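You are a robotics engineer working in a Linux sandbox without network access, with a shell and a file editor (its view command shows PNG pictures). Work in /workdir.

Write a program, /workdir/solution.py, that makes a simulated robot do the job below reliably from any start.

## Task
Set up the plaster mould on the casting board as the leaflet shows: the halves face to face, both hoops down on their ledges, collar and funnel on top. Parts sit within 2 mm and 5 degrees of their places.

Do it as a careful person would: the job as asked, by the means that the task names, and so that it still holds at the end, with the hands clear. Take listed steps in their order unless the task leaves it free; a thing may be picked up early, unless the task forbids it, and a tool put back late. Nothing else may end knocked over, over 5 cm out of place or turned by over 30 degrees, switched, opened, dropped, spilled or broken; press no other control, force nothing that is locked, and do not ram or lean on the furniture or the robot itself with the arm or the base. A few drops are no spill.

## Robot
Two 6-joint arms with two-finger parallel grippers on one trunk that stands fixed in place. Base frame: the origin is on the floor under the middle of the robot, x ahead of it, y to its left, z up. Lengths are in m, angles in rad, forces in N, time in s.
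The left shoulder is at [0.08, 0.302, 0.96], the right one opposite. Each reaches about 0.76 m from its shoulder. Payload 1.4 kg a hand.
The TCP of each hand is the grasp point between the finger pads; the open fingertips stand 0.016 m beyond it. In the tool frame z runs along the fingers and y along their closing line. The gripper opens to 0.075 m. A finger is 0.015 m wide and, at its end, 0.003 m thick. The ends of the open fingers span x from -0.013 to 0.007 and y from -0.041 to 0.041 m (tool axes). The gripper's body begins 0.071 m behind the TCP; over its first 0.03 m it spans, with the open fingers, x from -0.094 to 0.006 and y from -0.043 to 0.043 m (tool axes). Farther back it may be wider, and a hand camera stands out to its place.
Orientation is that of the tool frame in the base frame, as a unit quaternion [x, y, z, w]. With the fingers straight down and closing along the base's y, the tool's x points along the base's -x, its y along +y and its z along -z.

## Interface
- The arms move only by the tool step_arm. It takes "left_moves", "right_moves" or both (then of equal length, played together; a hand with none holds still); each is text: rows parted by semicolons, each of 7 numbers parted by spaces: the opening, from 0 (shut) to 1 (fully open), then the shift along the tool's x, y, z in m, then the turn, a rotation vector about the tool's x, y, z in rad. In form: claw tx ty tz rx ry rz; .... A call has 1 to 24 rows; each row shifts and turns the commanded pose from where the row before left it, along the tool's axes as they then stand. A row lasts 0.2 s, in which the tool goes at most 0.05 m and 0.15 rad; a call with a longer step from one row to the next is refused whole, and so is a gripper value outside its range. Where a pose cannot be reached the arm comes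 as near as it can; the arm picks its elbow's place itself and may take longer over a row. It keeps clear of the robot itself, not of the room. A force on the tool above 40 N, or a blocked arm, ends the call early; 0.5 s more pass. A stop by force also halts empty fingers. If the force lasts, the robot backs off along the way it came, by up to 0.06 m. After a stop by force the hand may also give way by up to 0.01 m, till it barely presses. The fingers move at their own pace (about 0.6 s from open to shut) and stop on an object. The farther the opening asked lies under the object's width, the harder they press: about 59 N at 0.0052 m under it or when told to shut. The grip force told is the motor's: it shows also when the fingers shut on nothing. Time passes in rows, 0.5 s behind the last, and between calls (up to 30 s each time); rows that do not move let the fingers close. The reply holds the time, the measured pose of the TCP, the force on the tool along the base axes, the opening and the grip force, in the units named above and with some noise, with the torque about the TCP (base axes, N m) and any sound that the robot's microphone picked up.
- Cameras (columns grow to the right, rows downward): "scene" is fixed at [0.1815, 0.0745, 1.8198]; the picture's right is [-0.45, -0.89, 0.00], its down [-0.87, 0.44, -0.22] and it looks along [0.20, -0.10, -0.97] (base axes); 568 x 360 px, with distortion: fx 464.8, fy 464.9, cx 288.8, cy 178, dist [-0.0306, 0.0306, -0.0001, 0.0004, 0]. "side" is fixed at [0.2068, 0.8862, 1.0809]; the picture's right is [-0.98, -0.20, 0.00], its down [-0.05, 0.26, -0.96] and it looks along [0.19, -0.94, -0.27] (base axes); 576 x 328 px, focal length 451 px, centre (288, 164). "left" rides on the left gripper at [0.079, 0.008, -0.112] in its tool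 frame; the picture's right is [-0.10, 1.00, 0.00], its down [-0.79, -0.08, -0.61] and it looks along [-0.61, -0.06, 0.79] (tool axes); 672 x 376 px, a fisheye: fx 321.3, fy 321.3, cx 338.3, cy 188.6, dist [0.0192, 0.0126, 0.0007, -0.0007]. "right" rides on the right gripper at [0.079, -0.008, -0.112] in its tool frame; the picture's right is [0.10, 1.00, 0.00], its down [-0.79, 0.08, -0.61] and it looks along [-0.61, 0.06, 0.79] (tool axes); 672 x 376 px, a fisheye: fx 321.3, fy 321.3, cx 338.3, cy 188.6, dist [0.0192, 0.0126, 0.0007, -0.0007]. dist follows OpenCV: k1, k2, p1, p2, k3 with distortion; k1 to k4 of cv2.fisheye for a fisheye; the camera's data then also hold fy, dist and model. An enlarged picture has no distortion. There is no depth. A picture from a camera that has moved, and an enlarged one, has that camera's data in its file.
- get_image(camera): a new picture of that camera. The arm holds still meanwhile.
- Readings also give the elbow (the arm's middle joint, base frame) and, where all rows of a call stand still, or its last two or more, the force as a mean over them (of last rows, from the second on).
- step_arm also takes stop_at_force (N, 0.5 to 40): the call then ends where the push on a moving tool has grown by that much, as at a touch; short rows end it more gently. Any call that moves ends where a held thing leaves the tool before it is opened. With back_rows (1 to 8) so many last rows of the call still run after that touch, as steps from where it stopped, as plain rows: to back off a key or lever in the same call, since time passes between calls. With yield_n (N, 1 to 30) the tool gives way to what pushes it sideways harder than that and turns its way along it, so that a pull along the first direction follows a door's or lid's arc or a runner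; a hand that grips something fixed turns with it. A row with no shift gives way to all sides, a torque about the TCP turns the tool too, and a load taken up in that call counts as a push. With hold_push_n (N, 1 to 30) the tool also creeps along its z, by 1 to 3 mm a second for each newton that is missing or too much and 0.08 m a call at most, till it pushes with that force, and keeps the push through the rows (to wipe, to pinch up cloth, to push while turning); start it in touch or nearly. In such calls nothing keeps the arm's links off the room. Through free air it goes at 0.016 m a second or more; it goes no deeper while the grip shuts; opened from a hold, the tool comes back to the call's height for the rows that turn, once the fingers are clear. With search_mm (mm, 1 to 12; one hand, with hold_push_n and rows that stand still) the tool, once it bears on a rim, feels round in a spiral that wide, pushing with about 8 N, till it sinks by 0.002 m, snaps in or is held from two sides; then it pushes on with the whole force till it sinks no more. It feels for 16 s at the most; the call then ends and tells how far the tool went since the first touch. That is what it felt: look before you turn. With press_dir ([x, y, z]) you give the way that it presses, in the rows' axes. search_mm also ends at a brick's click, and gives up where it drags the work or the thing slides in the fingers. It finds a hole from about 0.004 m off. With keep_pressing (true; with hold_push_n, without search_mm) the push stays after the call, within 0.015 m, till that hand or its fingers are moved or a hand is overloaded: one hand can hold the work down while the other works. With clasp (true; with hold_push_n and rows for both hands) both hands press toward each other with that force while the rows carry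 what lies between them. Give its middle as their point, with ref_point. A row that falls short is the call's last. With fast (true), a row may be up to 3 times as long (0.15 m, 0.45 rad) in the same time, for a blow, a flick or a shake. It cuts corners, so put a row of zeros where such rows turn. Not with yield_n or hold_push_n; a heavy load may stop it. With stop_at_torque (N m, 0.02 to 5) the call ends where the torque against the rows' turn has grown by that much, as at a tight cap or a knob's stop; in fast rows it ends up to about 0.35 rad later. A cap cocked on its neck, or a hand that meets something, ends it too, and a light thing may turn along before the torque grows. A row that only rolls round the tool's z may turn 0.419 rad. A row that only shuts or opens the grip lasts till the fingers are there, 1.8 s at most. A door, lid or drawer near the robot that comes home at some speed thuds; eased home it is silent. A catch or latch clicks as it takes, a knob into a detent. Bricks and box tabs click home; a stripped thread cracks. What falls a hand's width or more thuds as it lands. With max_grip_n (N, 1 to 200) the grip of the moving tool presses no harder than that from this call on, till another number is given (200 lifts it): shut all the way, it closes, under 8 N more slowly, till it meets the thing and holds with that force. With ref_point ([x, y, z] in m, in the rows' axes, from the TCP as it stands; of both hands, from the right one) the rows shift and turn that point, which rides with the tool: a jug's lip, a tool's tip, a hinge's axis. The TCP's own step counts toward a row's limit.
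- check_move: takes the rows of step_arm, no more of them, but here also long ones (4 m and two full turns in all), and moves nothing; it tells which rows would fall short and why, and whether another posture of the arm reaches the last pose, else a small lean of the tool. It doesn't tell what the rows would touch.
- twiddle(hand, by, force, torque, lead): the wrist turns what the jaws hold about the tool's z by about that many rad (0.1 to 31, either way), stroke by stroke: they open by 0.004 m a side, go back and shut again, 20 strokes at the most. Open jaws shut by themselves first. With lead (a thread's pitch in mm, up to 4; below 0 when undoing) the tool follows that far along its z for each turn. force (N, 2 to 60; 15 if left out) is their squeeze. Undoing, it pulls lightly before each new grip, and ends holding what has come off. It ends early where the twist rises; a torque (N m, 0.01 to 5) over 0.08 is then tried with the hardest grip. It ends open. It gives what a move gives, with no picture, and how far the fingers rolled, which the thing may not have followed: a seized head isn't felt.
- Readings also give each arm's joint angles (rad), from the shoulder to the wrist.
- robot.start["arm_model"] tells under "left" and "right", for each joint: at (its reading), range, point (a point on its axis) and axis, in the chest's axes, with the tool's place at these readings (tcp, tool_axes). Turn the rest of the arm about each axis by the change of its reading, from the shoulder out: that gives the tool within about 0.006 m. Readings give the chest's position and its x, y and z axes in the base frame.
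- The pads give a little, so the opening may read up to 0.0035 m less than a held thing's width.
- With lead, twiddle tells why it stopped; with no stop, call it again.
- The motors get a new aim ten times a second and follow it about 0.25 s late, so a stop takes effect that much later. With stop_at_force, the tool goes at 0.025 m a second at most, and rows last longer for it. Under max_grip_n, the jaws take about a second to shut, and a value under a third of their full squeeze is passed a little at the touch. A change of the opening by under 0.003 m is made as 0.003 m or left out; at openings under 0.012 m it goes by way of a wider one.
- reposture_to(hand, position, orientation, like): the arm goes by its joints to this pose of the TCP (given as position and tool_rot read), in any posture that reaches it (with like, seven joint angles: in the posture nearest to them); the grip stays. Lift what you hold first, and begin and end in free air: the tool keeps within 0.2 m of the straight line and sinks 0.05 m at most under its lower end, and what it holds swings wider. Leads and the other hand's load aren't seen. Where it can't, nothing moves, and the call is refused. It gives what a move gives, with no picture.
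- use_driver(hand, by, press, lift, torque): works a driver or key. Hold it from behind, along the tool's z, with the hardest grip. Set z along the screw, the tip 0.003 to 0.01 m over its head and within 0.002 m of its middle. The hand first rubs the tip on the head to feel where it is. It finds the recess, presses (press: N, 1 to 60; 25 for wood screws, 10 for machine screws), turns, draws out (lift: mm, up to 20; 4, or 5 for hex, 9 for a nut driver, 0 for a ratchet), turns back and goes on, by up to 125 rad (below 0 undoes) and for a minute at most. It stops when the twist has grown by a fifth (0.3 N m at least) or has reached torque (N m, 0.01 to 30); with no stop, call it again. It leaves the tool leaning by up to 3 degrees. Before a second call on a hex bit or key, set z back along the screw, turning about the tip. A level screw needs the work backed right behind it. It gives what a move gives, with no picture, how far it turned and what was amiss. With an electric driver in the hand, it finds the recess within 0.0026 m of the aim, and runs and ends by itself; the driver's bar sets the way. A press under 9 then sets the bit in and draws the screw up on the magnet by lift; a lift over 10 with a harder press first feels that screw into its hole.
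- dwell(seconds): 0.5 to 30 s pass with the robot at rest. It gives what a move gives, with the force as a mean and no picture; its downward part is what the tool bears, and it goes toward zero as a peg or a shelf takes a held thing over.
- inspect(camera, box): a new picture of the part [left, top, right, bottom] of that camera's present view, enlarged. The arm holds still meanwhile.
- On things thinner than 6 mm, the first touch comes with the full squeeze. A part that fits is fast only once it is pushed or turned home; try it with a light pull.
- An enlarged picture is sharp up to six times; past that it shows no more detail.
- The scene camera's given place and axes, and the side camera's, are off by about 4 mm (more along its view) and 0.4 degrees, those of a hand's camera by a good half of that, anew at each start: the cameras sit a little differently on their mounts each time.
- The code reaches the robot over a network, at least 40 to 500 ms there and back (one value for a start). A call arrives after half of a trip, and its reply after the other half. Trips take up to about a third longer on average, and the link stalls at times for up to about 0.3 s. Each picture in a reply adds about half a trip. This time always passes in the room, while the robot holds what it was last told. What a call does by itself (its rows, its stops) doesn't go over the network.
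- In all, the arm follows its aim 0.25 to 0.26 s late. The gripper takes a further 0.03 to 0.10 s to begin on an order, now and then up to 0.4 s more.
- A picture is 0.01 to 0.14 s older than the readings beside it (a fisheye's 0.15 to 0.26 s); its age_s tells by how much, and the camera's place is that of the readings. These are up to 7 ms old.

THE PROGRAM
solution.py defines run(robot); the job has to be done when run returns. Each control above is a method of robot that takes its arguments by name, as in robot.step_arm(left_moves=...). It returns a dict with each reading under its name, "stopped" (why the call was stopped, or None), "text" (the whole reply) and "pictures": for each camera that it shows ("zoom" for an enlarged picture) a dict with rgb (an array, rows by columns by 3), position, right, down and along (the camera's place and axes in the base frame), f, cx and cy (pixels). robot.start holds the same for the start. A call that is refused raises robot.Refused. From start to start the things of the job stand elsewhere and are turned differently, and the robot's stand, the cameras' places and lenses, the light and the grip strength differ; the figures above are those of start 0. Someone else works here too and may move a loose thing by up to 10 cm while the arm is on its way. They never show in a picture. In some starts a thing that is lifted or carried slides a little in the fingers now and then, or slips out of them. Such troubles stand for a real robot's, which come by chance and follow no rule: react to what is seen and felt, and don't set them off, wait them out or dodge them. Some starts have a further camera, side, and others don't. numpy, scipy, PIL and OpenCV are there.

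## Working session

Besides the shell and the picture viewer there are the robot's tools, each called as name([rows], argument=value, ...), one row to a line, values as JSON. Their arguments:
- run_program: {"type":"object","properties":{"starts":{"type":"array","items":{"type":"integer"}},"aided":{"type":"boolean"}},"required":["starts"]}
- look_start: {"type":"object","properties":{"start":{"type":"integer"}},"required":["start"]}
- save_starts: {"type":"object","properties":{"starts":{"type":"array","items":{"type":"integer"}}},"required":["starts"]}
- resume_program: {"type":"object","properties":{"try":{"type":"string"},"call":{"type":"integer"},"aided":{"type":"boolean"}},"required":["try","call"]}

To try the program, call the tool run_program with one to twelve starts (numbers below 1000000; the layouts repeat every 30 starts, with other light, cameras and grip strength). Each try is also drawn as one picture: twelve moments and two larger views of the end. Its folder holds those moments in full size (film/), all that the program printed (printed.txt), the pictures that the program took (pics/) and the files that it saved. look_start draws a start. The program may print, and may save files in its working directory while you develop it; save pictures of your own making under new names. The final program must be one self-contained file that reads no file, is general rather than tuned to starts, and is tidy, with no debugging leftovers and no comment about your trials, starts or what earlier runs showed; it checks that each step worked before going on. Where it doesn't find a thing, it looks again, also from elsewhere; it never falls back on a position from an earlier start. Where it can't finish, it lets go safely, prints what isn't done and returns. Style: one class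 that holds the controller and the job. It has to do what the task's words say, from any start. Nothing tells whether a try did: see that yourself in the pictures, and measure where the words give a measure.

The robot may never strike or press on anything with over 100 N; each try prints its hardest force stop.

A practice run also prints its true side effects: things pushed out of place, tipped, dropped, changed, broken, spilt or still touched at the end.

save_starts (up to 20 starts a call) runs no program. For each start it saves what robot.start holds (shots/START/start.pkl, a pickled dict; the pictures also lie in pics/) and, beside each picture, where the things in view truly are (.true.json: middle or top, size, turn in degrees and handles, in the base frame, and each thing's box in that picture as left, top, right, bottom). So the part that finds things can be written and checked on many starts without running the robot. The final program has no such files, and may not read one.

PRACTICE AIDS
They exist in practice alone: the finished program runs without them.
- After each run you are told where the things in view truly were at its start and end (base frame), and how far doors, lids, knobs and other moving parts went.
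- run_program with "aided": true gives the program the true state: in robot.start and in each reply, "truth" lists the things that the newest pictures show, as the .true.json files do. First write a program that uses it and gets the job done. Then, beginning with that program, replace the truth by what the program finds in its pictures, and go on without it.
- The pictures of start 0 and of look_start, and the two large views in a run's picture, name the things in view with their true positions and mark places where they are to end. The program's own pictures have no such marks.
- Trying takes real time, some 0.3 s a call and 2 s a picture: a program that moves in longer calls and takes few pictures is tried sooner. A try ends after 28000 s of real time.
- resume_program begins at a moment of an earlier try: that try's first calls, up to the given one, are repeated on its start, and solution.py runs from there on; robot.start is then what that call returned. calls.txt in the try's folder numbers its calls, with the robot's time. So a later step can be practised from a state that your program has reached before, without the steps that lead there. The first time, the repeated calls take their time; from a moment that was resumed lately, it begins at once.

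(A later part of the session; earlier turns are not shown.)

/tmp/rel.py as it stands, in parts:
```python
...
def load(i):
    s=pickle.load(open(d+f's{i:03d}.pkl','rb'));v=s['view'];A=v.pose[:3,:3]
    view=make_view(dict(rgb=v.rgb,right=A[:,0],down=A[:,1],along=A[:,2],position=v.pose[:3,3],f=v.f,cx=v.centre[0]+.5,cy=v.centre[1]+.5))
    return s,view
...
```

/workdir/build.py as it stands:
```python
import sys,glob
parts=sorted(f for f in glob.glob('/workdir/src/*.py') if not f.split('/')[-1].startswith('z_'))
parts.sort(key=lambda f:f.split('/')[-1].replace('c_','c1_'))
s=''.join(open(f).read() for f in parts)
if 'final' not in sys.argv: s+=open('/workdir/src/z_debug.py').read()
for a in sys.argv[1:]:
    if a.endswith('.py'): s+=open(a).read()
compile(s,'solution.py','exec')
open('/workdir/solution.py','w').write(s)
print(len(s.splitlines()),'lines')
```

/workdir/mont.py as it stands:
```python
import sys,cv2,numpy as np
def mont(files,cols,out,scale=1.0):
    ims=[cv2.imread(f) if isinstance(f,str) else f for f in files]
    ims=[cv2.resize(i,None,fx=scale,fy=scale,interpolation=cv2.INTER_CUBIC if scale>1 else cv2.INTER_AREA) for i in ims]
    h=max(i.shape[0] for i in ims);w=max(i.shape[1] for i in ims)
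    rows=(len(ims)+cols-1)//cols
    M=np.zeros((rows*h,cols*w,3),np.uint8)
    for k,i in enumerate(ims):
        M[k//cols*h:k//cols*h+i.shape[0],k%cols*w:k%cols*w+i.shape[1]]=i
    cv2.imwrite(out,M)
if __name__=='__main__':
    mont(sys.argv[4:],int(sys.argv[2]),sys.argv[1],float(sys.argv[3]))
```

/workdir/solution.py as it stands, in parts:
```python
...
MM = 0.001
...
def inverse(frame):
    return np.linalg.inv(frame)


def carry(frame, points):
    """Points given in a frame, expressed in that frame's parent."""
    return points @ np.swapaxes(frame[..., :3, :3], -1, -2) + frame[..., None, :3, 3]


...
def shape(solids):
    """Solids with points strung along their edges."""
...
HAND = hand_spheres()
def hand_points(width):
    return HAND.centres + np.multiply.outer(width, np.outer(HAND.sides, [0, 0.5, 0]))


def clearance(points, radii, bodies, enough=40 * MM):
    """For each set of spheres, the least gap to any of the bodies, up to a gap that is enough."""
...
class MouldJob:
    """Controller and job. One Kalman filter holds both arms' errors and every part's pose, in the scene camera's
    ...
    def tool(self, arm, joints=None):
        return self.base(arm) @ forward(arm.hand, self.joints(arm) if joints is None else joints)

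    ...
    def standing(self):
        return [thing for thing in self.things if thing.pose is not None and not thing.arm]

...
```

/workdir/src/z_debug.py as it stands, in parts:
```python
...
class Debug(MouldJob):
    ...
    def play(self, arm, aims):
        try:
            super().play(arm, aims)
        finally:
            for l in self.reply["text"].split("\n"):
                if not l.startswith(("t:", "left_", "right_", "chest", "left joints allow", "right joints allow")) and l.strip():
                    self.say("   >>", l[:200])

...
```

```bash
cd /workdir && r=runs/026_start58; python3 mont.py /tmp/m.png 3 0.8 $r/o019.jpg $r/o021.jpg $r/o022.jpg $r/o025.jpg $r/o038.jpg $r/o040.jpg
```

```text
(no output)
```

View /tmp/m.png

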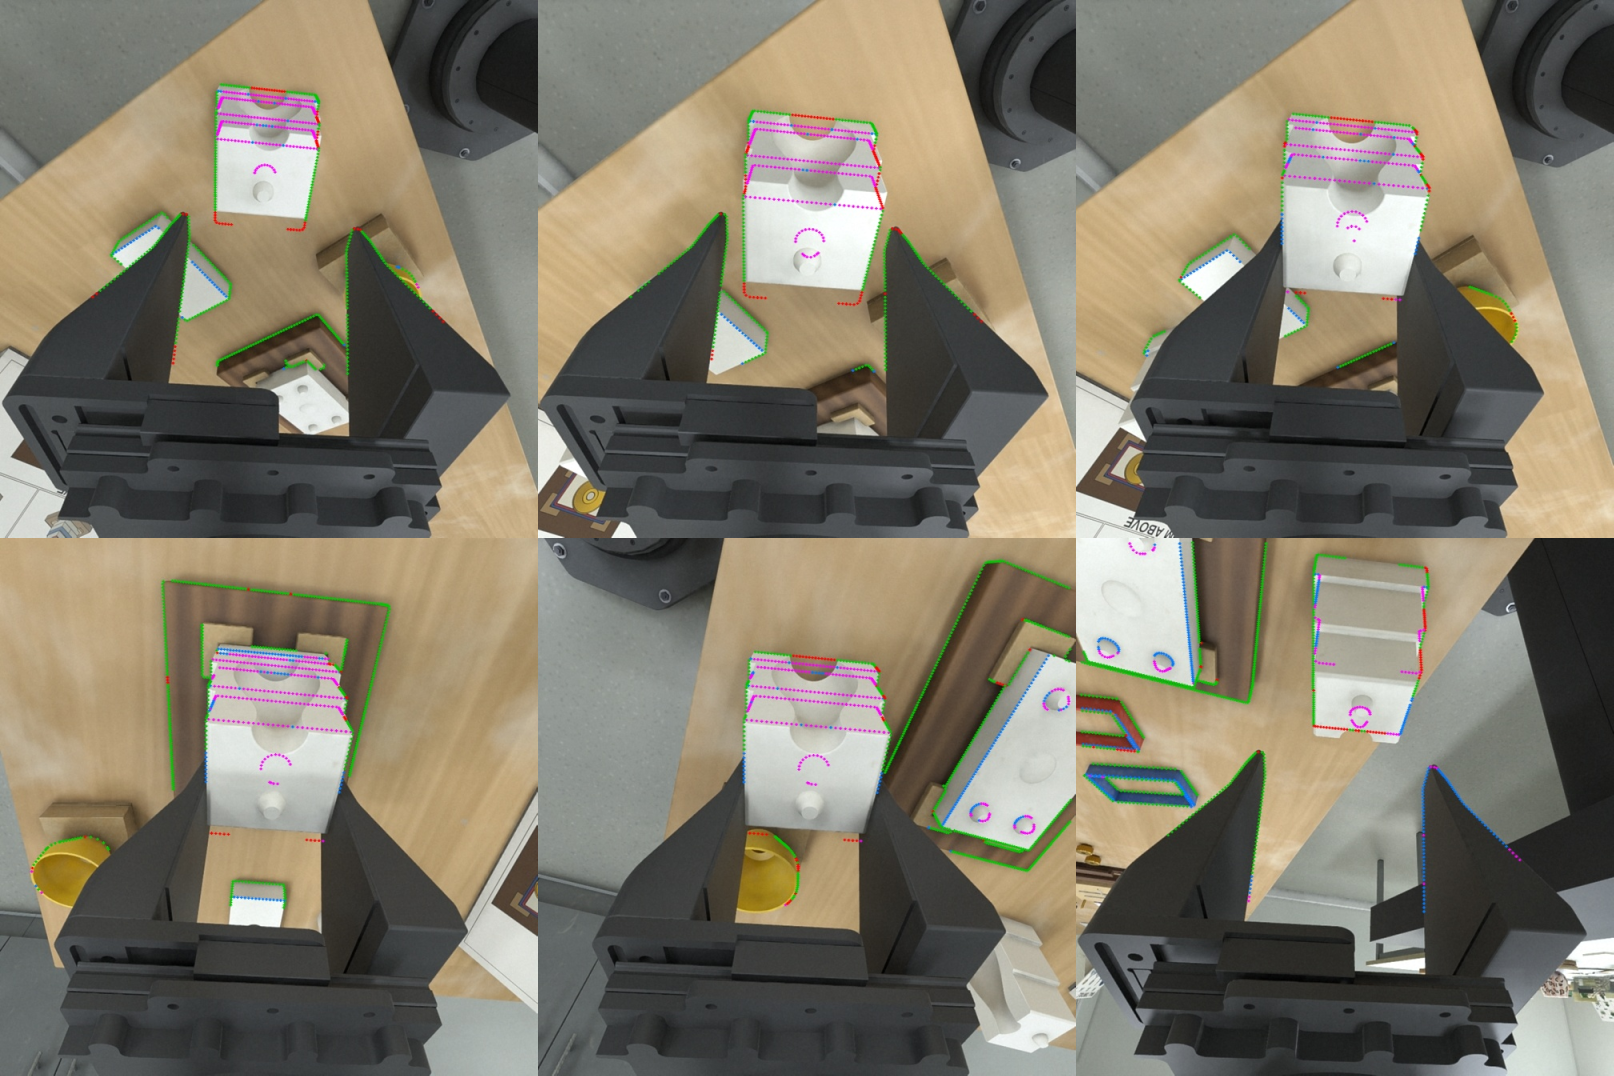

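```bash
cd /workdir && head -2 runs/026_start58/log.txt | cut -c1-300; cat t_survey.py; ls runs/026_start58/pics | head -32 | grep png | tr '\n' ' '
```

```text
[   7.2] SURVEY 7 easel (array([ 0.73, -0.07]), -86) clutter []
[   7.2]     board 0.517 -0.085 93; holder 0.401 -0.197 14; foot 0.416 0.082 96; half 0.417 -0.328 -127; half 0.622 -0.246 -4; blue 0.547 0.180 18; red 0.590 0.083 15; collar 0.535 -0.275 92; funnel 0.401 -0.197 14
import sys,pickle,json,glob,time,re
from solution import *
from t_plan import L,KIND
def pic(f):
    j=json.load(open(f));j['rgb']=cv2.imread(f[:-4]+'png')[:,:,::-1];return j
class Replay(MouldJob):
    def __init__(self,d):
        st=dict(pickle.load(open('shots/0/start.pkl','rb')));st['pictures']={'scene':pic(d+'/pics/000_scene.json')}
        super().__init__(Record(start=st))
        self.saved=[pic(f) for f in sorted(glob.glob(d+'/pics/*_zoom.json'))];self.n=0;self.log=[]
    def park(self,arm): pass
    def picture(self,camera,region):
        w=self.robot.start['pictures']['scene'];self.n+=1
        if region[2]-region[0]>500: return make_view(self.saved[0])
        c=(np.array(region).reshape(2,2).mean(0)-[w['cx'],w['cy']])/w['f']
        ray=np.array(w['along'])+c[0]*np.array(w['right'])+c[1]*np.array(w['down']);ray/=size(ray)
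        vs=[make_view(p) for p in self.saved[1:]]
        return max(vs,key=lambda v:rays_through(v,np.array([v.extent/2]))[0]@ray)
    def fit_group(self,view,group,frame,others):
        f=super().fit_group(view,group,frame,others);self.log.append((self.n,group[0].thing.kind,f));return f
for d in sys.argv[1:]:
    if d=='-v': continue
    s=int(re.search(r'start(\d+)',d)[1]);job=Replay(d);t=time.time();job.search_scene();out=[];E=[]
    for th in job.things[:1]+job.things[2:]:
        if th.pose is None: out.append(th.kind+' LOST');continue
        tr=min((x for x in L[s%30] if KIND.get(x['name'])==th.kind),key=lambda x:size(th.pose[:2,3]-x['centre'][:2]))
        p=KIT[th.kind].period/DEG;dy=(heading(th.pose)/DEG-tr['yaw']+p/2)%p-p/2
        E.append((th.kind,(th.pose[:2,3]-tr['centre'][:2])/MM,dy*(th.kind!='funnel')))
    m=np.median([e[1] for e in E],0)
    out+=[f'{k} {(e-m).round(1)} {dy:.0f}' for k,e,dy in E if size(e-m)>3.5 or abs(dy)>3]
    sup={}
    for n,k,f in job.log: sup[k]=max(sup.get(k,0),f.support)
    print(s,f'{time.time()-t:.1f}s pics {job.n} shift',m.round(0),'clutter',[c.shape.middle[:2].round(2).tolist() for c in job.clutter if size(c.shape.middle[:2]-WORK_MIDDLE)<.45],out,{k:round(float(v),2) for k,v in sup.items() if v<.85},flush=True)
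    if '-v' in sys.argv:
        for n,k,f in job.log: print('    ',n,k,f.frame[:2,3].round(3),round(heading(f.frame)/DEG),round(f.support,2),f.count,round(f.quality,2))
000_left.png 000_right.png 000_scene.png 000_side.png 004_zoom.png 005_zoom.png 006_zoom.png 007_zoom.png 008_zoom.png 010_zoom.png 011_zoom.png 017_zoom.png 020_zoom.png 024_zoom.png 031_zoom.png 037_zoom.png 
```

```bash
cd /workdir && python3 build.py final && OMP_NUM_THREADS=1 python3 t_survey.py runs/026_start58 -v | grep "half\|pics"; python3 mont.py /tmp/m.png 4 0.7 runs/026_start58/pics/0{06,07,08,10,11}_zoom.png
```

```text
1801 lines
58 24.0s pics 9 shift [-3. -5.] clutter [[0.53, -0.28], [0.62, -0.26], [0.41, -0.33]] ['board LOST', 'half LOST', 'half [-113.6  177.4] -174', 'collar [-12.  180.9] 1'] {'collar': 0.7, 'funnel': 0.75}
     2 half [0.415 0.107] 96 0.55 179 0.63
     2 half [0.42  0.059] -84 0.56 174 0.64
     2 half [0.422 0.064] 6 0.53 203 0.62
     2 half [0.41  0.101] -174 0.45 149 0.46
     3 half [ 0.518 -0.108] -87 0.58 83 0.6
     3 half [ 0.518 -0.101] 93 0.41 105 0.44
     3 half [ 0.51  -0.067] -177 0.61 110 0.72
     3 half [ 0.524 -0.102] 3 0.43 90 0.43
     3 half [ 0.519 -0.108] -87 0.63 67 0.65
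     3 half [ 0.518 -0.101] 93 0.53 61 0.55
     3 half [ 0.524 -0.102] 3 0.61 60 0.61
     3 half [ 0.513 -0.103] -177 0.51 46 0.51
     3 half [ 0.518 -0.115] 128 0.21 69 0.23
     6 half [ 0.417 -0.328] -127 0.88 172 1.13
     6 half [ 0.417 -0.328] 53 0.9 261 1.11
     6 half [ 0.535 -0.262] -178 0.65 150 0.72
     6 half [ 0.537 -0.262] 3 0.7 140 0.79
     6 half [ 0.419 -0.316] -73 0.31 186 0.37
     6 half [ 0.54  -0.257] 92 0.63 145 0.7
     6 half [ 0.54  -0.257] -88 0.56 81 0.57
     6 half [ 0.417 -0.318] 109 0.25 230 0.3
     6 half [ 0.535 -0.262] -178 0.65 150 0.72
     6 half [ 0.537 -0.262] 3 0.7 140 0.79
     6 half [ 0.54  -0.257] 92 0.63 145 0.7
     6 half [ 0.54  -0.257] -88 0.56 81 0.57
     7 half [ 0.622 -0.246] -4 0.92 227 1.11
     7 half [ 0.622 -0.246] 177 0.57 269 0.67
     7 half [ 0.533 -0.262] -178 0.57 261 0.63
     7 half [ 0.536 -0.262] 2 0.48 263 0.54
     7 half [ 0.618 -0.241] 87 0.45 268 0.54
     7 half [ 0.617 -0.251] -94 0.39 213 0.43
     7 half [ 0.538 -0.257] 92 0.47 294 0.56
     7 half [ 0.541 -0.279] -88 0.44 226 0.51
     7 half [ 0.417 -0.328] -127 0.89 140 1.12
     7 half [ 0.417 -0.328] 53 0.88 203 1.06
     7 half [ 0.622 -0.246] -4 0.92 227 1.11
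     7 half [ 0.622 -0.246] 177 0.57 269 0.67
     7 half [ 0.533 -0.262] -178 0.57 261 0.63
     7 half [ 0.536 -0.262] 2 0.48 263 0.54
     7 half [ 0.618 -0.241] 87 0.45 268 0.54
     7 half [ 0.617 -0.251] -94 0.39 213 0.43
     7 half [ 0.538 -0.257] 92 0.47 294 0.56
     7 half [ 0.541 -0.279] -88 0.44 226 0.51
     7 half [ 0.533 -0.262] -178 0.57 261 0.63
     7 half [ 0.536 -0.262] 2 0.48 263 0.54
     7 half [ 0.538 -0.257] 92 0.47 294 0.56
     7 half [ 0.541 -0.279] -88 0.44 226 0.51
     8 half [ 0.622 -0.246] -4 0.92 227 1.11
     8 half [ 0.622 -0.246] 177 0.57 269 0.67
     8 half [ 0.533 -0.262] -178 0.57 261 0.63
     8 half [ 0.536 -0.262] 2 0.48 263 0.54
     8 half [ 0.618 -0.241] 87 0.45 268 0.54
     8 half [ 0.617 -0.251] -94 0.39 213 0.43
     8 half [ 0.538 -0.257] 92 0.47 294 0.56
     8 half [ 0.541 -0.279] -88 0.44 226 0.51
     8 half [ 0.417 -0.328] -127 0.89 140 1.12
     8 half [ 0.417 -0.328] 53 0.88 203 1.06
     8 half [ 0.622 -0.246] -4 0.92 227 1.11
     8 half [ 0.622 -0.246] 177 0.57 269 0.67
     8 half [ 0.533 -0.262] -178 0.57 261 0.63
     8 half [ 0.536 -0.262] 2 0.48 263 0.54
     8 half [ 0.618 -0.241] 87 0.45 268 0.54
     8 half [ 0.617 -0.251] -94 0.39 213 0.43
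     8 half [ 0.538 -0.257] 92 0.47 294 0.56
     8 half [ 0.541 -0.279] -88 0.44 226 0.51
     8 half [ 0.533 -0.262] -178 0.57 261 0.63
     8 half [ 0.536 -0.262] 2 0.48 263 0.54
     8 half [ 0.538 -0.257] 92 0.47 294 0.56
     8 half [ 0.541 -0.279] -88 0.44 226 0.51
     9 half [ 0.417 -0.328] -127 0.88 172 1.13
     9 half [ 0.417 -0.328] 53 0.9 261 1.11
     9 half [ 0.535 -0.262] -178 0.65 150 0.72
     9 half [ 0.537 -0.262] 3 0.7 140 0.79
     9 half [ 0.419 -0.316] -73 0.31 186 0.37
     9 half [ 0.54  -0.257] 92 0.63 145 0.7
     9 half [ 0.54  -0.257] -88 0.56 81 0.57
     9 half [ 0.417 -0.318] 109 0.25 230 0.3
     9 half [ 0.535 -0.262] -178 0.65 150 0.72
     9 half [ 0.537 -0.262] 3 0.7 140 0.79
     9 half [ 0.54  -0.257] 92 0.63 145 0.7
     9 half [ 0.54  -0.257] -88 0.56 81 0.57
```

View /tmp/m.png

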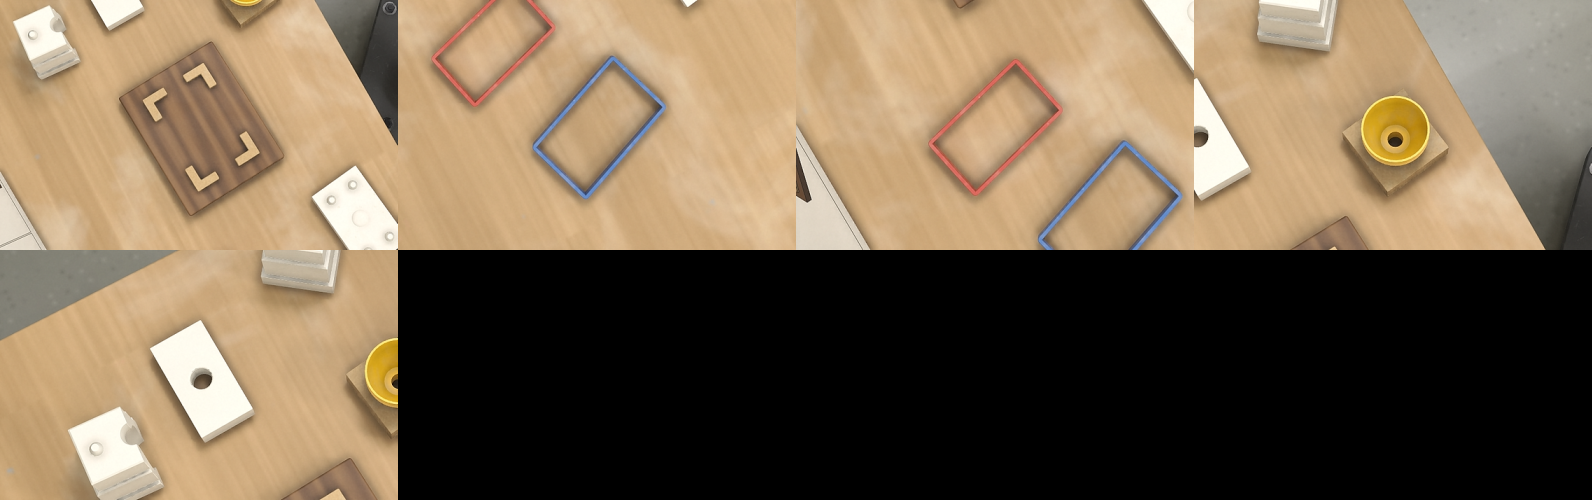

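```bash
cd /workdir && sed -n '191,198p;218,237p;249,256p;275,313p' runs/026_start58/log.txt | grep -v "likeliest" | cut -c1-210
```

```text
[ 427.0]  PLACE half 0
[ 439.2]   look#68 2.0s tool [-0.07 -0.15 -0.2   0.01  0.03  0.01] doubt 0.5 board:161/0.91 foot:22/0.43 half*:192/0.45 blue:38/0.91 red:96/0.85 funnel:28/0.90 slid [ 0.05  0.05 -0.08 -0.03  0.05 -0.02]
[ 441.3]   settle 2.8 -> 1.8 in 1 [-1.75 -0.05 -0.05  0.06 -0.14 -0.11]
[ 448.2]   lower 40->10 (0.9 1.9 2.3) (0.1 -0.1 -1.9) (2.3 2.1 2.3) (2.6 0.6 2.2) (0.4 0.7 1.3) [ 0.32 -0.04  0.13] j3 0.96
[ 449.3]   look#69 2.2s tool [ 0.04 -0.14 -0.35 -0.02  0.   -0.  ] doubt 0.4 board:277/0.96 foot:66/0.91 half*:165/0.43 half:85/0.94 blue:17/0.84 red:85/0.85 slid [ 0. -0.  0.  0.  0.  0.]
[ 449.3] TROUBLE the half doesn't show in the fingers as it should
[ 500.0]  PLACE half 0
[ 506.8]   look#76 1.7s tool [-0.12 -0.05 -0.3  -0.07  0.03  0.02] doubt 0.5 board:163/0.95 foot:18/0.73 half*:164/0.72 half:53/0.95 collar:34/0.84 funnel:79/0.88 slid [-0.03 -0.01 -0.02 -0.   -0.01  0.  ]
[ 506.8]   settle 1.3 -> 1.3 in 0 [ 0.04  1.1   1.46  0.54  0.04 -0.19]
[ 514.6]   lower 40->10 (1.7 0.6 3.3) (1.8 0.5 -0.3) (0.2 1.1 1.0) (-0.2 -0.1 -1.1) (-1.4 0.9 -3.1) [ 0.15  0.62 -0.02] j3 0.93
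[ 515.6]   look#77 1.5s tool [-0.23 -0.26 -0.16 -0.09  0.05 -0.01] doubt 0.4 board:207/0.98 half*:87/0.89 half:182/0.96 collar:58/0.95 funnel:62/0.85 slid [-9.45  0.02 -2.08 -0.03 -6.54  0.05]
[ 515.6] TROUBLE the half couldn't be lined up
[ 515.6]   ^^^ widths [0.0749, 0.0458] tool [[0.233, 0.509, 1.072], [0.519, -0.112, 0.875]]
[ 519.1]  PLACE half 0
[ 521.8]   look#78 1.6s tool [-0.1   0.05 -0.16 -0.09  0.01  0.  ] doubt 0.5 board:96/0.87 foot:24/0.29 half*:169/0.64 half:56/0.94 collar:50/0.94 funnel:69/0.90 slid [ 0.61 -0.12 -0.06  0.07  0.45  0.05]
[ 523.6]   settle 2.9 -> 1.3 in 1 [-0.08 -0.06 -3.13 -0.24  0.14  0.06]
[ 530.4]   lower 40->10 (-0.8 -0.6 -0.3) (0.2 0.1 2.4) (-0.2 2.5 1.1) (1.0 4.9 1.9) (1.8 5.8 -0.2) [ 0.72 -0.63  0.23] j3 1.00
[ 531.5]   look#79 1.3s tool [ 0.39 -1.33  0.25 -0.12 -0.04 -0.11] doubt 0.4 board:206/0.98 half*:100/0.82 half:125/0.90 collar:68/0.96 funnel:71/0.73 slid [ 0.02  0.   -0.02 -0.    0.03  0.  ]
[ 534.9]   settle 7.4 -> 6.7 in 3 [0.71 6.56 1.19 1.19 0.11 0.18]
[ 536.0]   look#80 1.4s tool [-0.04 -0.6  -0.39 -0.09  0.08 -0.04] doubt 0.4 board:211/0.98 half*:101/0.86 half:134/0.94 collar:69/0.96 funnel:64/0.73 slid [ 0.02  0.01 -0.01 -0.01  0.01 -0.01]
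[ 539.4]   settle 7.4 -> 6.3 in 3 [-0.96  6.13 -0.61  1.12  0.17  0.2 ]
[ 540.5]   look#81 1.4s tool [ 0.12 -0.19  0.16 -0.03 -0.02  0.  ] doubt 0.4 board:219/0.97 half*:90/0.89 half:89/0.22 collar:70/0.96 funnel:65/0.85 slid [-0.01 -0.    0.02  0.01  0.02 -0.  ]
[ 540.5] TROUBLE the half isn't where it was
[ 576.4]  PLACE half 1
[ 584.7]   look#91 1.8s tool [-0.08  0.23  0.42  0.09 -0.04  0.06] doubt 0.9 board:152/0.77 foot:48/0.49 half*:172/0.60 collar:55/0.95 funnel:54/0.68 slid [ 0.03 -0.02 -0.04  0.02  0.03 -0.  ]
[ 589.0]   settle 18.0 -> 17.4 in 2 [ -2.93  -9.27 -35.38  -3.3    2.38  -0.34]
[ 599.4]    >> stops so far: 1
[ 599.4]    >> stopped in row 14 (right hand): the arm was blocked; the commanded pose is now the measured one
[ 599.4]   lower 40->10 (-3.3 -9.8 -38.1) (-2.3 -9.0 -38.0) [-4.62  1.23  0.3 ] j3 0.90
[ 599.4] TROUBLE the right arm stopped short: stopped in row 14 (right hand): the arm was blocked; the commanded pose is now the measured one
[ 637.0]  SET DOWN half [0.4, -0.1] 105
[ 645.6]    >> stops so far: 1
[ 646.7]   look#101 1.6s tool [-0.17  0.23 -0.13  0.05  0.01  0.09] doubt 0.6 board:208/0.84 foot:170/0.64 half*:185/0.70 red:19/0.73 funnel:24/0.51 slid [12.76 -0.77  0.34  0.63  9.47 -0.59]
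[ 650.0]    >> stops so far: 1
[ 651.2]    >> stops so far: 1
[ 652.4]    >> stops so far: 1
[ 653.6]    >> stops so far: 1
[ 653.6]   lower 30->4 (-2.6 -0.1 3.0) (-0.9 -0.4 2.7) (0.5 0.3 2.1) (0.4 0.3 1.9) [ 0.03 -0.02  0.04] j3 1.67
[ 653.6]   settle 0.9 -> 0.9 in 0 [ 0.36  0.34  1.9   0.03 -0.02  0.04]
[ 654.9]    >> stops so far: 1
[ 654.9]   lower 4->-2 (0.0 0.0 -3.6) [-0.01  0.05 -0.  ] j3 1.67
[ 656.3]    >> stops so far: 1
[ 658.7]    >> stops so far: 1
[ 659.8]   look#102 1.3s tool [ 0.3   0.21  0.2   0.04 -0.09  0.02] doubt 0.7 board:194/0.76 foot:160/0.24 half:221/0.63 blue:65/0.95 red:82/0.42
[ 659.8] TROUBLE the foot isn't where it was
[ 659.8]   ^^^ widths [0.0749, 0.0679] tool [[0.233, 0.515, 1.072], [0.401, -0.097, 0.878]]
[ 664.1]    >> stops so far: 1
[ 666.7]    >> stops so far: 1
[ 673.8]    >> stops so far: 1
[ 673.8]   adopt half [0.4, -0.1] -75 tilt 0 rest [0. 0. 1.]
[ 673.8]   adopt foot [0.518, -0.086] 93 tilt 0 rest [0. 0. 1.]
[ 673.8]   adopt blue [0.547, 0.18] 18 tilt 0 rest [0. 0. 1.]
[ 673.8]   adopt red [0.59, 0.083] 15 tilt 0 rest [0. 0. 1.]
[ 673.8]   adopt funnel [0.401, -0.197] 14 tilt 0 rest [0. 0. 1.]
[ 673.8]   adopt collar [0.535, -0.275] 92 tilt 0 rest [0. 0. 1.]
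[ 692.1]    >> stops so far: 1
[ 693.2]   look#109 0.9s tool [-0.01 -0.08  0.01 -0.   -0.03  0.  ] doubt 2.9 foot:28/0.12 blue:116/0.97
[ 696.7]    >> stops so far: 1
[ 697.8]   look#110 1.0s tool [-0.06 -0.11  0.04 -0.01 -0.04  0.01] doubt 2.6 foot:95/0.21 blue:79/0.96 red:105/0.94
[ 697.8]   adopt board [0.518, -0.085] 93 tilt 0 rest [0. 0. 1.]
[ 701.5]    >> stops so far: 1
[ 702.5]   look#111 0.9s tool [-0.08  0.29 -0.48  0.09 -0.06  0.03] doubt 3.2 board:71/0.72 foot:16/0.13 half:26/0.89 funnel:19/0.86
[ 710.4]    >> stops so far: 1
[ 714.0]    >> stops so far: 1
[ 715.1]   look#112 1.3s tool [ 0.05  0.22 -0.07  0.04 -0.04  0.01] doubt 1.9 board:119/0.43 foot:26/0.02 half:243/0.95 red:47/0.40 collar:84/0.97 funnel:55/0.69
[ 715.1]   adopt half [0.567, -0.002] 95 tilt 0 rest [0. 0. 1.]
[ 720.5]    >> stops so far: 1
[ 720.5] SURVEY 112 easel (array([ 0.73, -0.07]), -86) clutter []
```

```bash
cd /workdir && n=$(grep -n "deliberate" runs/026_start56/log.txt | tail -1 | cut -d: -f1); sed -n "$n,+75p" runs/026_start56/log.txt | grep -v "\^^^\|adopt board\|SURVEY\|     board" | cut -c1-200
```

```text
[ 539.5] TROUBLE deliberate drop
[ 549.2]   adopt funnel [0.446, 0.254] 138 tilt 0 rest [-0.9  0.   0.5]
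[ 549.2] PLAN funnel left cost 3.1 lean 30 width 52 grip [-3.86 -1.04 48.93] spot None 0.2s
[ 557.8]   look#94 1.2s tool [ 0.53 -0.03  0.62 -0.03 -0.14 -0.01] doubt 1.1 board:178/0.78 foot:34/0.92 half:18/0.48 blue:51/0.93 red:32/0.86 funnel:97/0.00
[ 557.8]   adopt funnel [0.443, 0.185] -99 tilt 0 rest [-0.9  0.   0.5]
[ 557.8] TROUBLE the funnel isn't where it was
[ 563.0] PLAN funnel right cost 15.0 lean 42 width 52 grip [-2.39 -0.64 49.61] spot (array([ 0.35, -0.05]), -61) 1.8s
[ 579.6]   look#95 1.2s tool [-0.09  0.08 -0.17 -0.01  0.01  0.01] doubt 28.1 
[ 579.6] TROUBLE the funnel isn't where it was
[ 591.5]   adopt funnel [0.444, 0.185] -104 tilt 0 rest [-0.9  0.   0.5]
[ 591.5] PLAN funnel left cost 3.2 lean -7 width 52 grip [-6.25 -1.68 46.7 ] spot None 0.2s
[ 601.6]   look#98 1.1s tool [-0.   -0.21 -0.02 -0.05  0.03 -0.02] doubt 0.7 board:180/0.98 foot:36/0.91 half:22/0.83 half:54/0.83 blue:203/0.93 red:81/0.88 funnel:138/0.96
[ 604.6]   look#99 1.0s tool [ 0.2  -0.11  0.23 -0.04 -0.04 -0.  ] doubt 0.6 board:169/0.98 foot:59/0.93 half:20/0.71 blue:147/0.95 funnel:136/0.96
[ 604.6]   settle 1.1 -> 1.1 in 0 [-0.11 -0.94 -0.96  0.34  0.41 -0.04]
[ 607.9]   look#100 1.8s tool [ 0.42 -0.06  0.28  0.04 -0.16  0.  ] doubt 0.5 board:222/0.97 foot:66/0.91 half:26/0.88 blue:56/0.21 funnel:136/0.96
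[ 610.9]   settle 4.9 -> 4.2 in 2 [  0.06  -1.09 -10.19  -0.37   0.54  -0.22]
[ 617.3]    >> stops so far: 1, the hardest at 40 N
[ 617.3]    >> stopped in row 8 (left hand): the force on the tool passed its limit at 40 N (the readings are from after the stop); the commanded pose is now the measured one
[ 617.3]   lower 24->0 (-0.6 -0.8 -15.3) (-1.1 -0.5 -19.7) [-1.07 -2.86  0.29] j3 1.78
[ 617.3] TROUBLE the left arm stopped short: stopped in row 8 (left hand): the force on the tool passed its limit at 40 N (the readings are from after the stop); the commanded pose is now the measured
[ 618.5]    >> stops so far: 1, the hardest at 40 N
[ 621.2]    >> stops so far: 1, the hardest at 40 N
[ 621.2] PLAN funnel left cost 16.8 lean 19 width 52 grip [-5.35  0.   47.95] spot (array([0.42, 0.12]), 165) 1.3s
[ 631.6]    >> stops so far: 1, the hardest at 40 N
[ 632.7]   look#101 1.0s tool [ 0.02  0.26 -0.35  0.02  0.01  0.09] doubt 0.6 board:129/0.95 foot:17/0.70 half:23/0.84 blue:47/0.70 funnel:113/0.65
[ 632.7]   settle 3.2 -> 3.2 in 0 [ 1.62 -1.33  5.88 -0.23 -0.5  -0.17]
[ 634.9]    >> stops so far: 1, the hardest at 40 N
[ 636.0]   look#102 1.0s tool [-0.56  0.37 -0.2   0.05  0.12  0.03] doubt 0.5 board:131/0.96 foot:32/0.91 half:35/0.92 blue:30/0.55 funnel:96/0.78
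[ 637.6]    >> stops so far: 1, the hardest at 40 N
[ 637.6]   settle 2.9 -> 0.6 in 1 [ 0.16 -0.21  1.39  0.04  0.24 -0.1 ]
[ 638.8]    >> stops so far: 1, the hardest at 40 N
[ 640.1]    >> stops so far: 1, the hardest at 40 N
[ 641.1]    >> stops so far: 1, the hardest at 40 N
[ 642.4]    >> stops so far: 1, the hardest at 40 N
[ 642.4]   lower 24->0 (-1.6 1.8 1.1) (2.5 -0.9 3.6) (-1.3 0.1 -0.9) (0.0 0.4 -0.5) [ 0.1  -0.09 -0.08] j3 1.56
[ 643.5]   look#103 1.0s tool [-0.13  0.08  0.25  0.01 -0.01 -0.03] doubt 0.5 board:143/0.94 foot:21/0.79 half:28/0.90 blue:19/0.50 funnel:96/0.57
[ 643.5]   settle 0.5 -> 0.5 in 0 [ 0.29  0.37 -0.65  0.12 -0.04 -0.01]
[ 646.7]    >> stops so far: 1, the hardest at 40 N
[ 649.2]    >> stops so far: 1, the hardest at 40 N
[ 650.4]   look#104 1.2s tool [ 0.27 -0.34  0.15 -0.03 -0.07 -0.02] doubt 0.5 board:137/0.98 foot:36/0.92 half:43/0.91 blue:46/0.81 funnel*:73/0.95 slid [-0.24 -0.   -0.56 -0.03  0.48 -0.02]
[ 650.4]  picked width 51.2 force 30.7 in-hand off [-1.26 -0.   -1.93 -0.03  0.28 -0.02]
[ 650.4]  SET DOWN funnel [0.395, 0.12] 165
[ 656.4]    >> stops so far: 1, the hardest at 40 N
[ 657.5]   look#105 1.1s tool [ 0.24 -0.07  0.11 -0.01 -0.06  0.01] doubt 0.8 board:40/0.88 foot:23/0.86 half:20/0.87 blue:46/0.94 funnel*:74/0.93 slid [ 0.03  0.02 -0.15  0.   -0.09  0.  ]
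[ 659.1]    >> stops so far: 1, the hardest at 40 N
[ 660.4]    >> stops so far: 1, the hardest at 40 N
[ 660.4]   lower 30->18 (-0.1 0.2 0.1) (1.3 -1.6 1.4) [-0.27 -0.15 -0.1 ] j3 2.20
[ 661.4]    >> stops so far: 1, the hardest at 40 N
[ 661.4]   settle 2.1 -> 0.9 in 1 [ 0.64 -0.47  1.06 -0.1   0.03 -0.03]
[ 662.6]    >> stops so far: 1, the hardest at 40 N
[ 664.1]    >> stops so far: 1, the hardest at 40 N
[ 665.3]    >> stops so far: 1, the hardest at 40 N
[ 665.3]   lower 18->-2 (-0.6 0.3 -0.4) (-0.3 0.4 -0.1) (-0.4 0.5 -2.9) [0.03 0.02 0.04] j3 2.22
[ 666.8]    >> stops so far: 1, the hardest at 40 N
[ 669.2]    >> stops so far: 1, the hardest at 40 N
[ 670.4]   look#106 1.2s tool [ 0.3  -0.03  0.35 -0.02 -0.08  0.02] doubt 0.7 board:159/0.96 foot:34/0.81 half:16/0.47 blue:126/0.90 red:19/0.86 funnel:113/0.10
[ 670.4]   adopt funnel [0.375, 0.122] -173 tilt 0 rest [-0.9  0.   0.5]
[ 670.4] TROUBLE the funnel isn't where it was
[ 672.9]    >> stops so far: 1, the hardest at 40 N
[ 675.5]    >> stops so far: 1, the hardest at 40 N
[ 675.5] PLAN funnel left cost 4.5 lean 36 width 52 grip [-3.14  0.84 49.31] spot None 0.4s
[ 678.6]    >> stops so far: 1, the hardest at 40 N
[ 679.7]   look#107 1.1s tool [-0.26  0.32 -0.22  0.02  0.03  0.02] doubt 0.7 board:140/0.93 foot:27/0.86 half:30/0.73 half:15/0.82 blue:58/0.87 red:38/0.78 funnel:96/0.83
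[ 679.7]   settle 3.0 -> 3.0 in 0 [ 2.74 -0.48 -0.93  0.94 -0.8   0.45]
[ 682.0]    >> stops so far: 1, the hardest at 40 N
```

```bash
cd /workdir && sed -i 's/"right joints allow")) and l.strip()/"right joints allow", "stops so far")) and l.strip()/' src/z_debug.py; sed -i '/stops so far/d' runs/026_start56/log.txt; n=$(grep -n "675.5. PLAN" runs/026_start56/log.txt | tail -1 | cut -d: -f1); sed -n "$n,+75p" runs/026_start56/log.txt | grep -v "\^^^\|adopt board\|SURVEY\|     board" | cut -c1-190 | sed -n '8,26p;52,66p'; r=runs/026_start56; python3 mont.py /tmp/m.png 3 0.7 $r/o095.jpg $r/o099.jpg $r/o100.jpg $r/o112.jpg $r/o113.jpg $r/o128.jpg
```

```text
[ 689.6]   settle 0.4 -> 0.4 in 0 [ 0.14 -0.17 -0.36  0.37  0.21  0.16]
[ 696.3]   likeliest funnel merit 57 guess [2]
[ 696.3]   look#110 1.6s tool [ 0.31 -0.19  0.3  -0.05 -0.06  0.02] doubt 0.7 board:42/0.82 blue:15/0.83 red:40/0.93 funnel*:69/0.75 slid [-0.99 -0.17 -0.98 -0.27  0.62 -0.11]
[ 696.3]  picked width 50.7 force 30.6 in-hand off [-1.6  -0.17 -0.92 -0.27  0.9  -0.12]
[ 696.3]  PLACE funnel 3
[ 707.4]   look#111 1.3s tool [-0.97 -0.28 -1.07  0.02  0.27 -0.04] doubt 0.8 board:141/0.88 red:23/0.00 collar:52/0.75 funnel*:72/0.77 slid [-0.15  0.   -0.2   0.03 -0.12  0.01]
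[ 709.1]   settle 2.8 -> 1.8 in 1 [-1.36  0.87  2.09 -0.13  0.31 -0.01]
[ 711.7]   lower 32->18 (0.9 -1.3 -0.8) (0.3 -0.2 0.6) [-0.07 -0.01 -0.07] j3 1.00
[ 712.9]   look#112 1.2s tool [-0.07 -0.04 -0.29 -0.01  0.05 -0.02] doubt 0.7 board:142/0.86 collar:34/0.65 funnel*:71/0.77 slid [-0.05 -0.   -0.11  0.01 -0.1   0.01]
[ 717.1]   lower 18->2 (0.1 -0.5 -1.1) (-1.5 0.2 -4.5) (-2.6 -1.8 -7.7) [-0.48  0.84 -0.1 ] j3 1.05
[ 717.1] TROUBLE the funnel caught on its way down
[ 718.4]  PLACE funnel 19
[ 731.8]   look#113 1.8s tool [-0.09  0.52 -0.34  0.14  0.04  0.03] doubt 0.7 board:145/0.86 blue:34/0.89 red:64/0.91 collar:34/0.92 funnel*:73/0.79 slid [-0.14  0.01  0.3  -0.02 -0.12 -0.  
[ 733.2]   settle 2.4 -> 1.9 in 1 [-1.08 -0.07 -3.72 -0.16  0.45  0.07]
[ 736.1]   lower 32->18 (0.1 0.1 0.9) (0.3 0.2 -0.1) [0.02 0.21 0.35] j3 1.02
[ 737.2]   look#114 1.3s tool [0.03 0.04 0.04 0.03 0.   0.03] doubt 0.6 board:132/0.92 blue:36/0.87 red:61/0.63 collar:49/0.86 funnel*:71/0.82 slid [-0.16  0.01  0.14 -0.01 -0.11 -0.01]
[ 741.5]   lower 18->2 (-0.0 -0.0 -0.3) (-0.1 0.2 -4.8) (-0.4 1.4 -8.8) [0.67 0.44 0.02] j3 1.08
[ 741.5] TROUBLE the funnel caught on its way down
[ 742.8]  PLACE funnel 3
[ 816.7]   lower 18->-2 (0.5 -0.7 -1.3) (0.5 -0.5 -7.4) [ 0.06 -0.08  0.11] j3 1.55
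[ 816.7] TROUBLE the funnel couldn't be set down
[ 819.5]  SET DOWN funnel [0.346, -0.048] -106
[ 822.8]   look#120 1.1s tool [-0.19 -0.14  0.05  0.03  0.02  0.03] doubt 2.0 funnel*:83/0.96 slid [-0.01 -0.01 -0.06 -0.01 -0.04  0.01]
[ 825.3]   lower 30->18 (1.8 -0.7 3.1) (0.3 0.0 -1.3) [ 0.   -0.01 -0.03] j3 1.54
[ 825.3]   settle 0.6 -> 0.6 in 0 [ 0.32  0.03 -1.26  0.   -0.01 -0.03]
[ 828.2]   lower 18->-2 (0.5 0.1 -1.7) (0.8 0.6 -7.6) [ 0.23 -0.26  0.01] j3 1.55
[ 828.2] TROUBLE the funnel couldn't be set down
[ 830.9]  SET DOWN funnel [0.346, -0.048] -106
[ 834.0]   look#121 1.1s tool [-0.03  0.03 -0.08  0.01  0.01 -0.  ] doubt 2.0 funnel*:83/0.96 slid [ 0.01 -0.01 -0.05 -0.01 -0.01  0.01]
[ 837.0]   lower 30->18 (0.2 0.3 -0.6) (-0.2 -0.0 0.8) [-0.06  0.04  0.03] j3 1.54
[ 837.0]   settle 0.4 -> 0.4 in 0 [-0.23 -0.01  0.8  -0.06  0.04  0.03]
[ 839.7]   lower 18->-2 (0.2 0.0 -1.3) (0.2 0.2 -7.7) [ 0.06 -0.01  0.02] j3 1.55
[ 839.7] TROUBLE the funnel couldn't be set down
[ 842.4]  SET DOWN funnel [0.346, -0.048] -106
```

View /tmp/m.png

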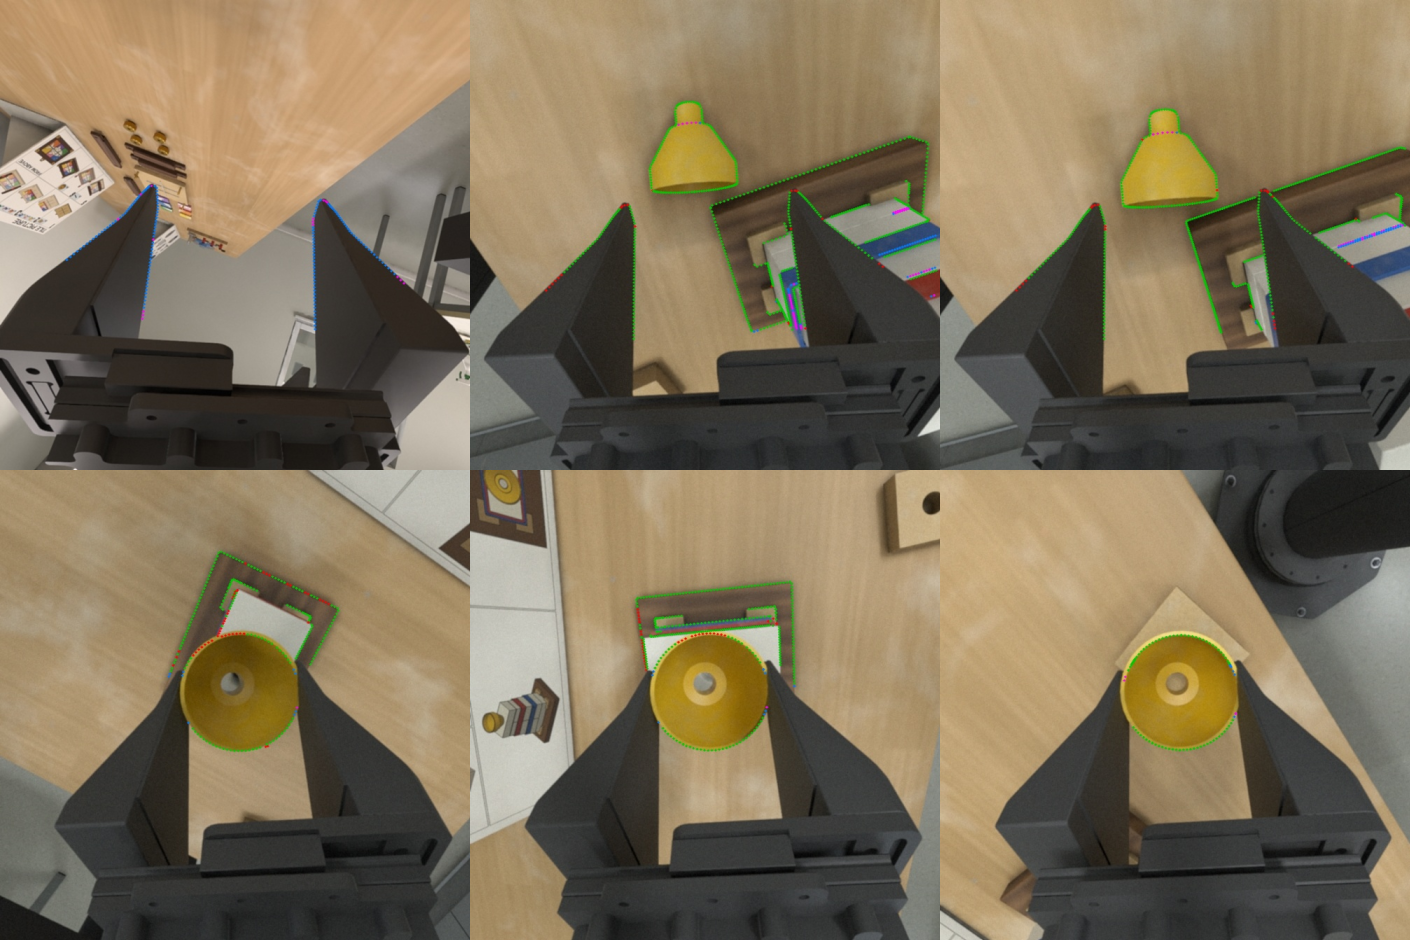

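```bash
cd /workdir && cat replay.py | head -40; cat > /tmp/dbg.py <<'EOF'
import sys,zlib,pickle; sys.path.insert(0,'/workdir')
from solution import *
np.set_printoptions(suppress=True,precision=1,linewidth=200)
st=pickle.loads(zlib.decompress(open('/workdir/runs/026_start56/s100.pkz','rb').read()))
job=MouldJob(Record(start=pickle.load(open('/workdir/shots/0/start.pkl','rb'))))
for k in ('arms','things','covariance','table','easel','clutter'): setattr(job,k,st[k])
arm=job.arms[0];T=job.tool(arm);print(T.round(3).tolist())
P=carry(T,hand_points(arm.width))
for t in job.standing():
    g=clearance(P[:,None],HAND.radii[:,None],[t],.1);i=g.argmin()
    c=carry(inverse(T)@t.pose,t.shape.corners)/MM
    print(t.kind,round(g[i]/MM,1),HAND.centres[i]/MM,HAND.radii[i]/MM, 'nearest corners',c[np.argsort(np.abs(c[:,1]))[:4]].tolist() if t.kind=='collar' else '')
t=[t for t in job.things if t.kind=='collar'][0];print(carry(inverse(T)@t.pose,t.shape.corners)/MM)
EOF
OMP_NUM_THREADS=1 python3 /tmp/dbg.py; python3 - <<'EOF'
import cv2
a=cv2.imread('/workdir/start0/pics/000_side.png');b=cv2.imread('/workdir/runs/026_start56/pics/000_scene.png')
cv2.imwrite('/tmp/m.png',cv2.resize(a,None,fx=2.4,fy=2.4,interpolation=cv2.INTER_CUBIC))
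EOF
```

```text
import sys,pickle,json,glob,time,re,zlib
from solution import *
np.set_printoptions(suppress=True,linewidth=200,precision=2)
UN=np.array([MM]*3+[DEG]*3)
START=pickle.load(open('/workdir/shots/0/start.pkl','rb'))
def pic(f):
    j=json.load(open(f));j['rgb']=cv2.imread(f[:-4]+'png')[:,:,::-1];return j
class Replay(MouldJob):
    def __init__(self,run,n):
        super().__init__(Record(start=START))
        d='/workdir/runs/'+run
        s=pickle.loads(zlib.decompress(open(f'{d}/s{n:03d}.pkz','rb').read()))
        fresh=self.things
        self.arms,self.things,self.covariance,self.table,self.easel,self.clutter=(s[k] for k in ('arms','things','covariance','table','easel','clutter'))
        for t,f in zip(self.things,fresh):
            t.shape=SHAPES[t.kind]
            for k,v in vars(f).items(): vars(t).setdefault(k,v)
        self.board,self.holder=self.things[:2];self.arm=[a for a in self.arms if a.hand==s['arm']][0]
        self.view=make_view(pic(sorted(glob.glob(d+'/pics/*_zoom.json'))[n-1]));self.drawn=[];self.surveyed=True
    def picture(self,camera,region): return self.view
    def come_to_rest(self,arm): pass
    def absorb(self,r):
        self.drawn.append(r.edges);super().absorb(r)
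    def predicted(self,name):
        v=self.view;v.pose=self.eye(self.arm)
        b=[Record(shape=t.shape,pose=t.pose) for t in self.things if t.pose is not None];n=len(b)
        e=expected_edges(v,b+[Record(shape=hand_shape(self.arm.width,False),pose=self.tool(self.arm))]+self.scenery(),range(n))
        e.found=np.ones(len(e.pixels),bool);self.dump(name,[e])
    def dump(self,name,edges=None):
        im=np.ascontiguousarray(self.view.rgb[:,:,::-1].astype(np.uint8))
        for e in edges or self.drawn:
            for u,ok,o in zip(e.pixels,e.found,e.outline):
                cv2.circle(im,tuple(np.round(u*8).astype(int)),11,((0,200,0) if o else (255,120,0)) if ok else ((0,0,255) if o else (255,0,255)),-1,cv2.LINE_AA,3)
        cv2.imwrite(name,im)
    def report(self,t0,h0):
        a=self.arm
        return ' '.join(['tool',str(gap(t0,self.tool(a))/UN)]+[f"{t.kind}{'*'*bool(t.arm)}:{t.count}/{t.support:.2f}" for t in self.things if t.pose is not None and t.count>=15]+(['slid',str(gap(h0,a.thing.in_hand)/UN)] if a.thing else []))
    def again(self):
        a=self.arm;t0,h0=self.tool(a),a.thing and a.thing.in_hand
        self.look(a);return self.report(t0,h0)
[[0.061, 0.982, 0.18, 0.438], [0.989, -0.083, 0.119, 0.171], [0.132, 0.171, -0.976, 0.818], [0.0, 0.0, 0.0, 1.0]]
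board 41.6 [-7.5  3.  16. ] 0.0 nearest corners 
holder 84.2 [-94. -25. -62.] 0.0 nearest corners 
foot 36.4 [-19.8   0.   -5. ] 0.0 nearest corners 
half 2.3 [-59.3  22.2 -52. ] 0.0 nearest corners 
half 36.5 [-23.  25. -62.] 0.0 nearest corners 
blue 22.7 [-30.6  11.1 -20. ] 0.0 nearest corners 
red 6.4 [-46.8  19.5 -42. ] 0.0 nearest corners 
collar 0.4 [-53.4  25.  -62. ] 0.0 nearest corners [[-54.36527391772851, 60.18749305478915, -51.87772588982539], [-51.8205433838414, 63.49286823182883, -70.72152703102074], [-99.35061159232687, 68.62593360871658, -56.47251808536665], [-96.80588105843977, 71.93130878575624, -75.31631922656202]]
funnel 11.4 [-7.5  0.  16. ] 0.0 nearest corners 
[[-99.4  68.6 -56.5]
 [-85.7 149.9 -40.4]
 [-40.8 141.5 -35.8]
 [-54.4  60.2 -51.9]
 [-96.8  71.9 -75.3]
 [-83.2 153.2 -59.2]
 [-38.2 144.8 -54.6]
 [-51.8  63.5 -70.7]]
```

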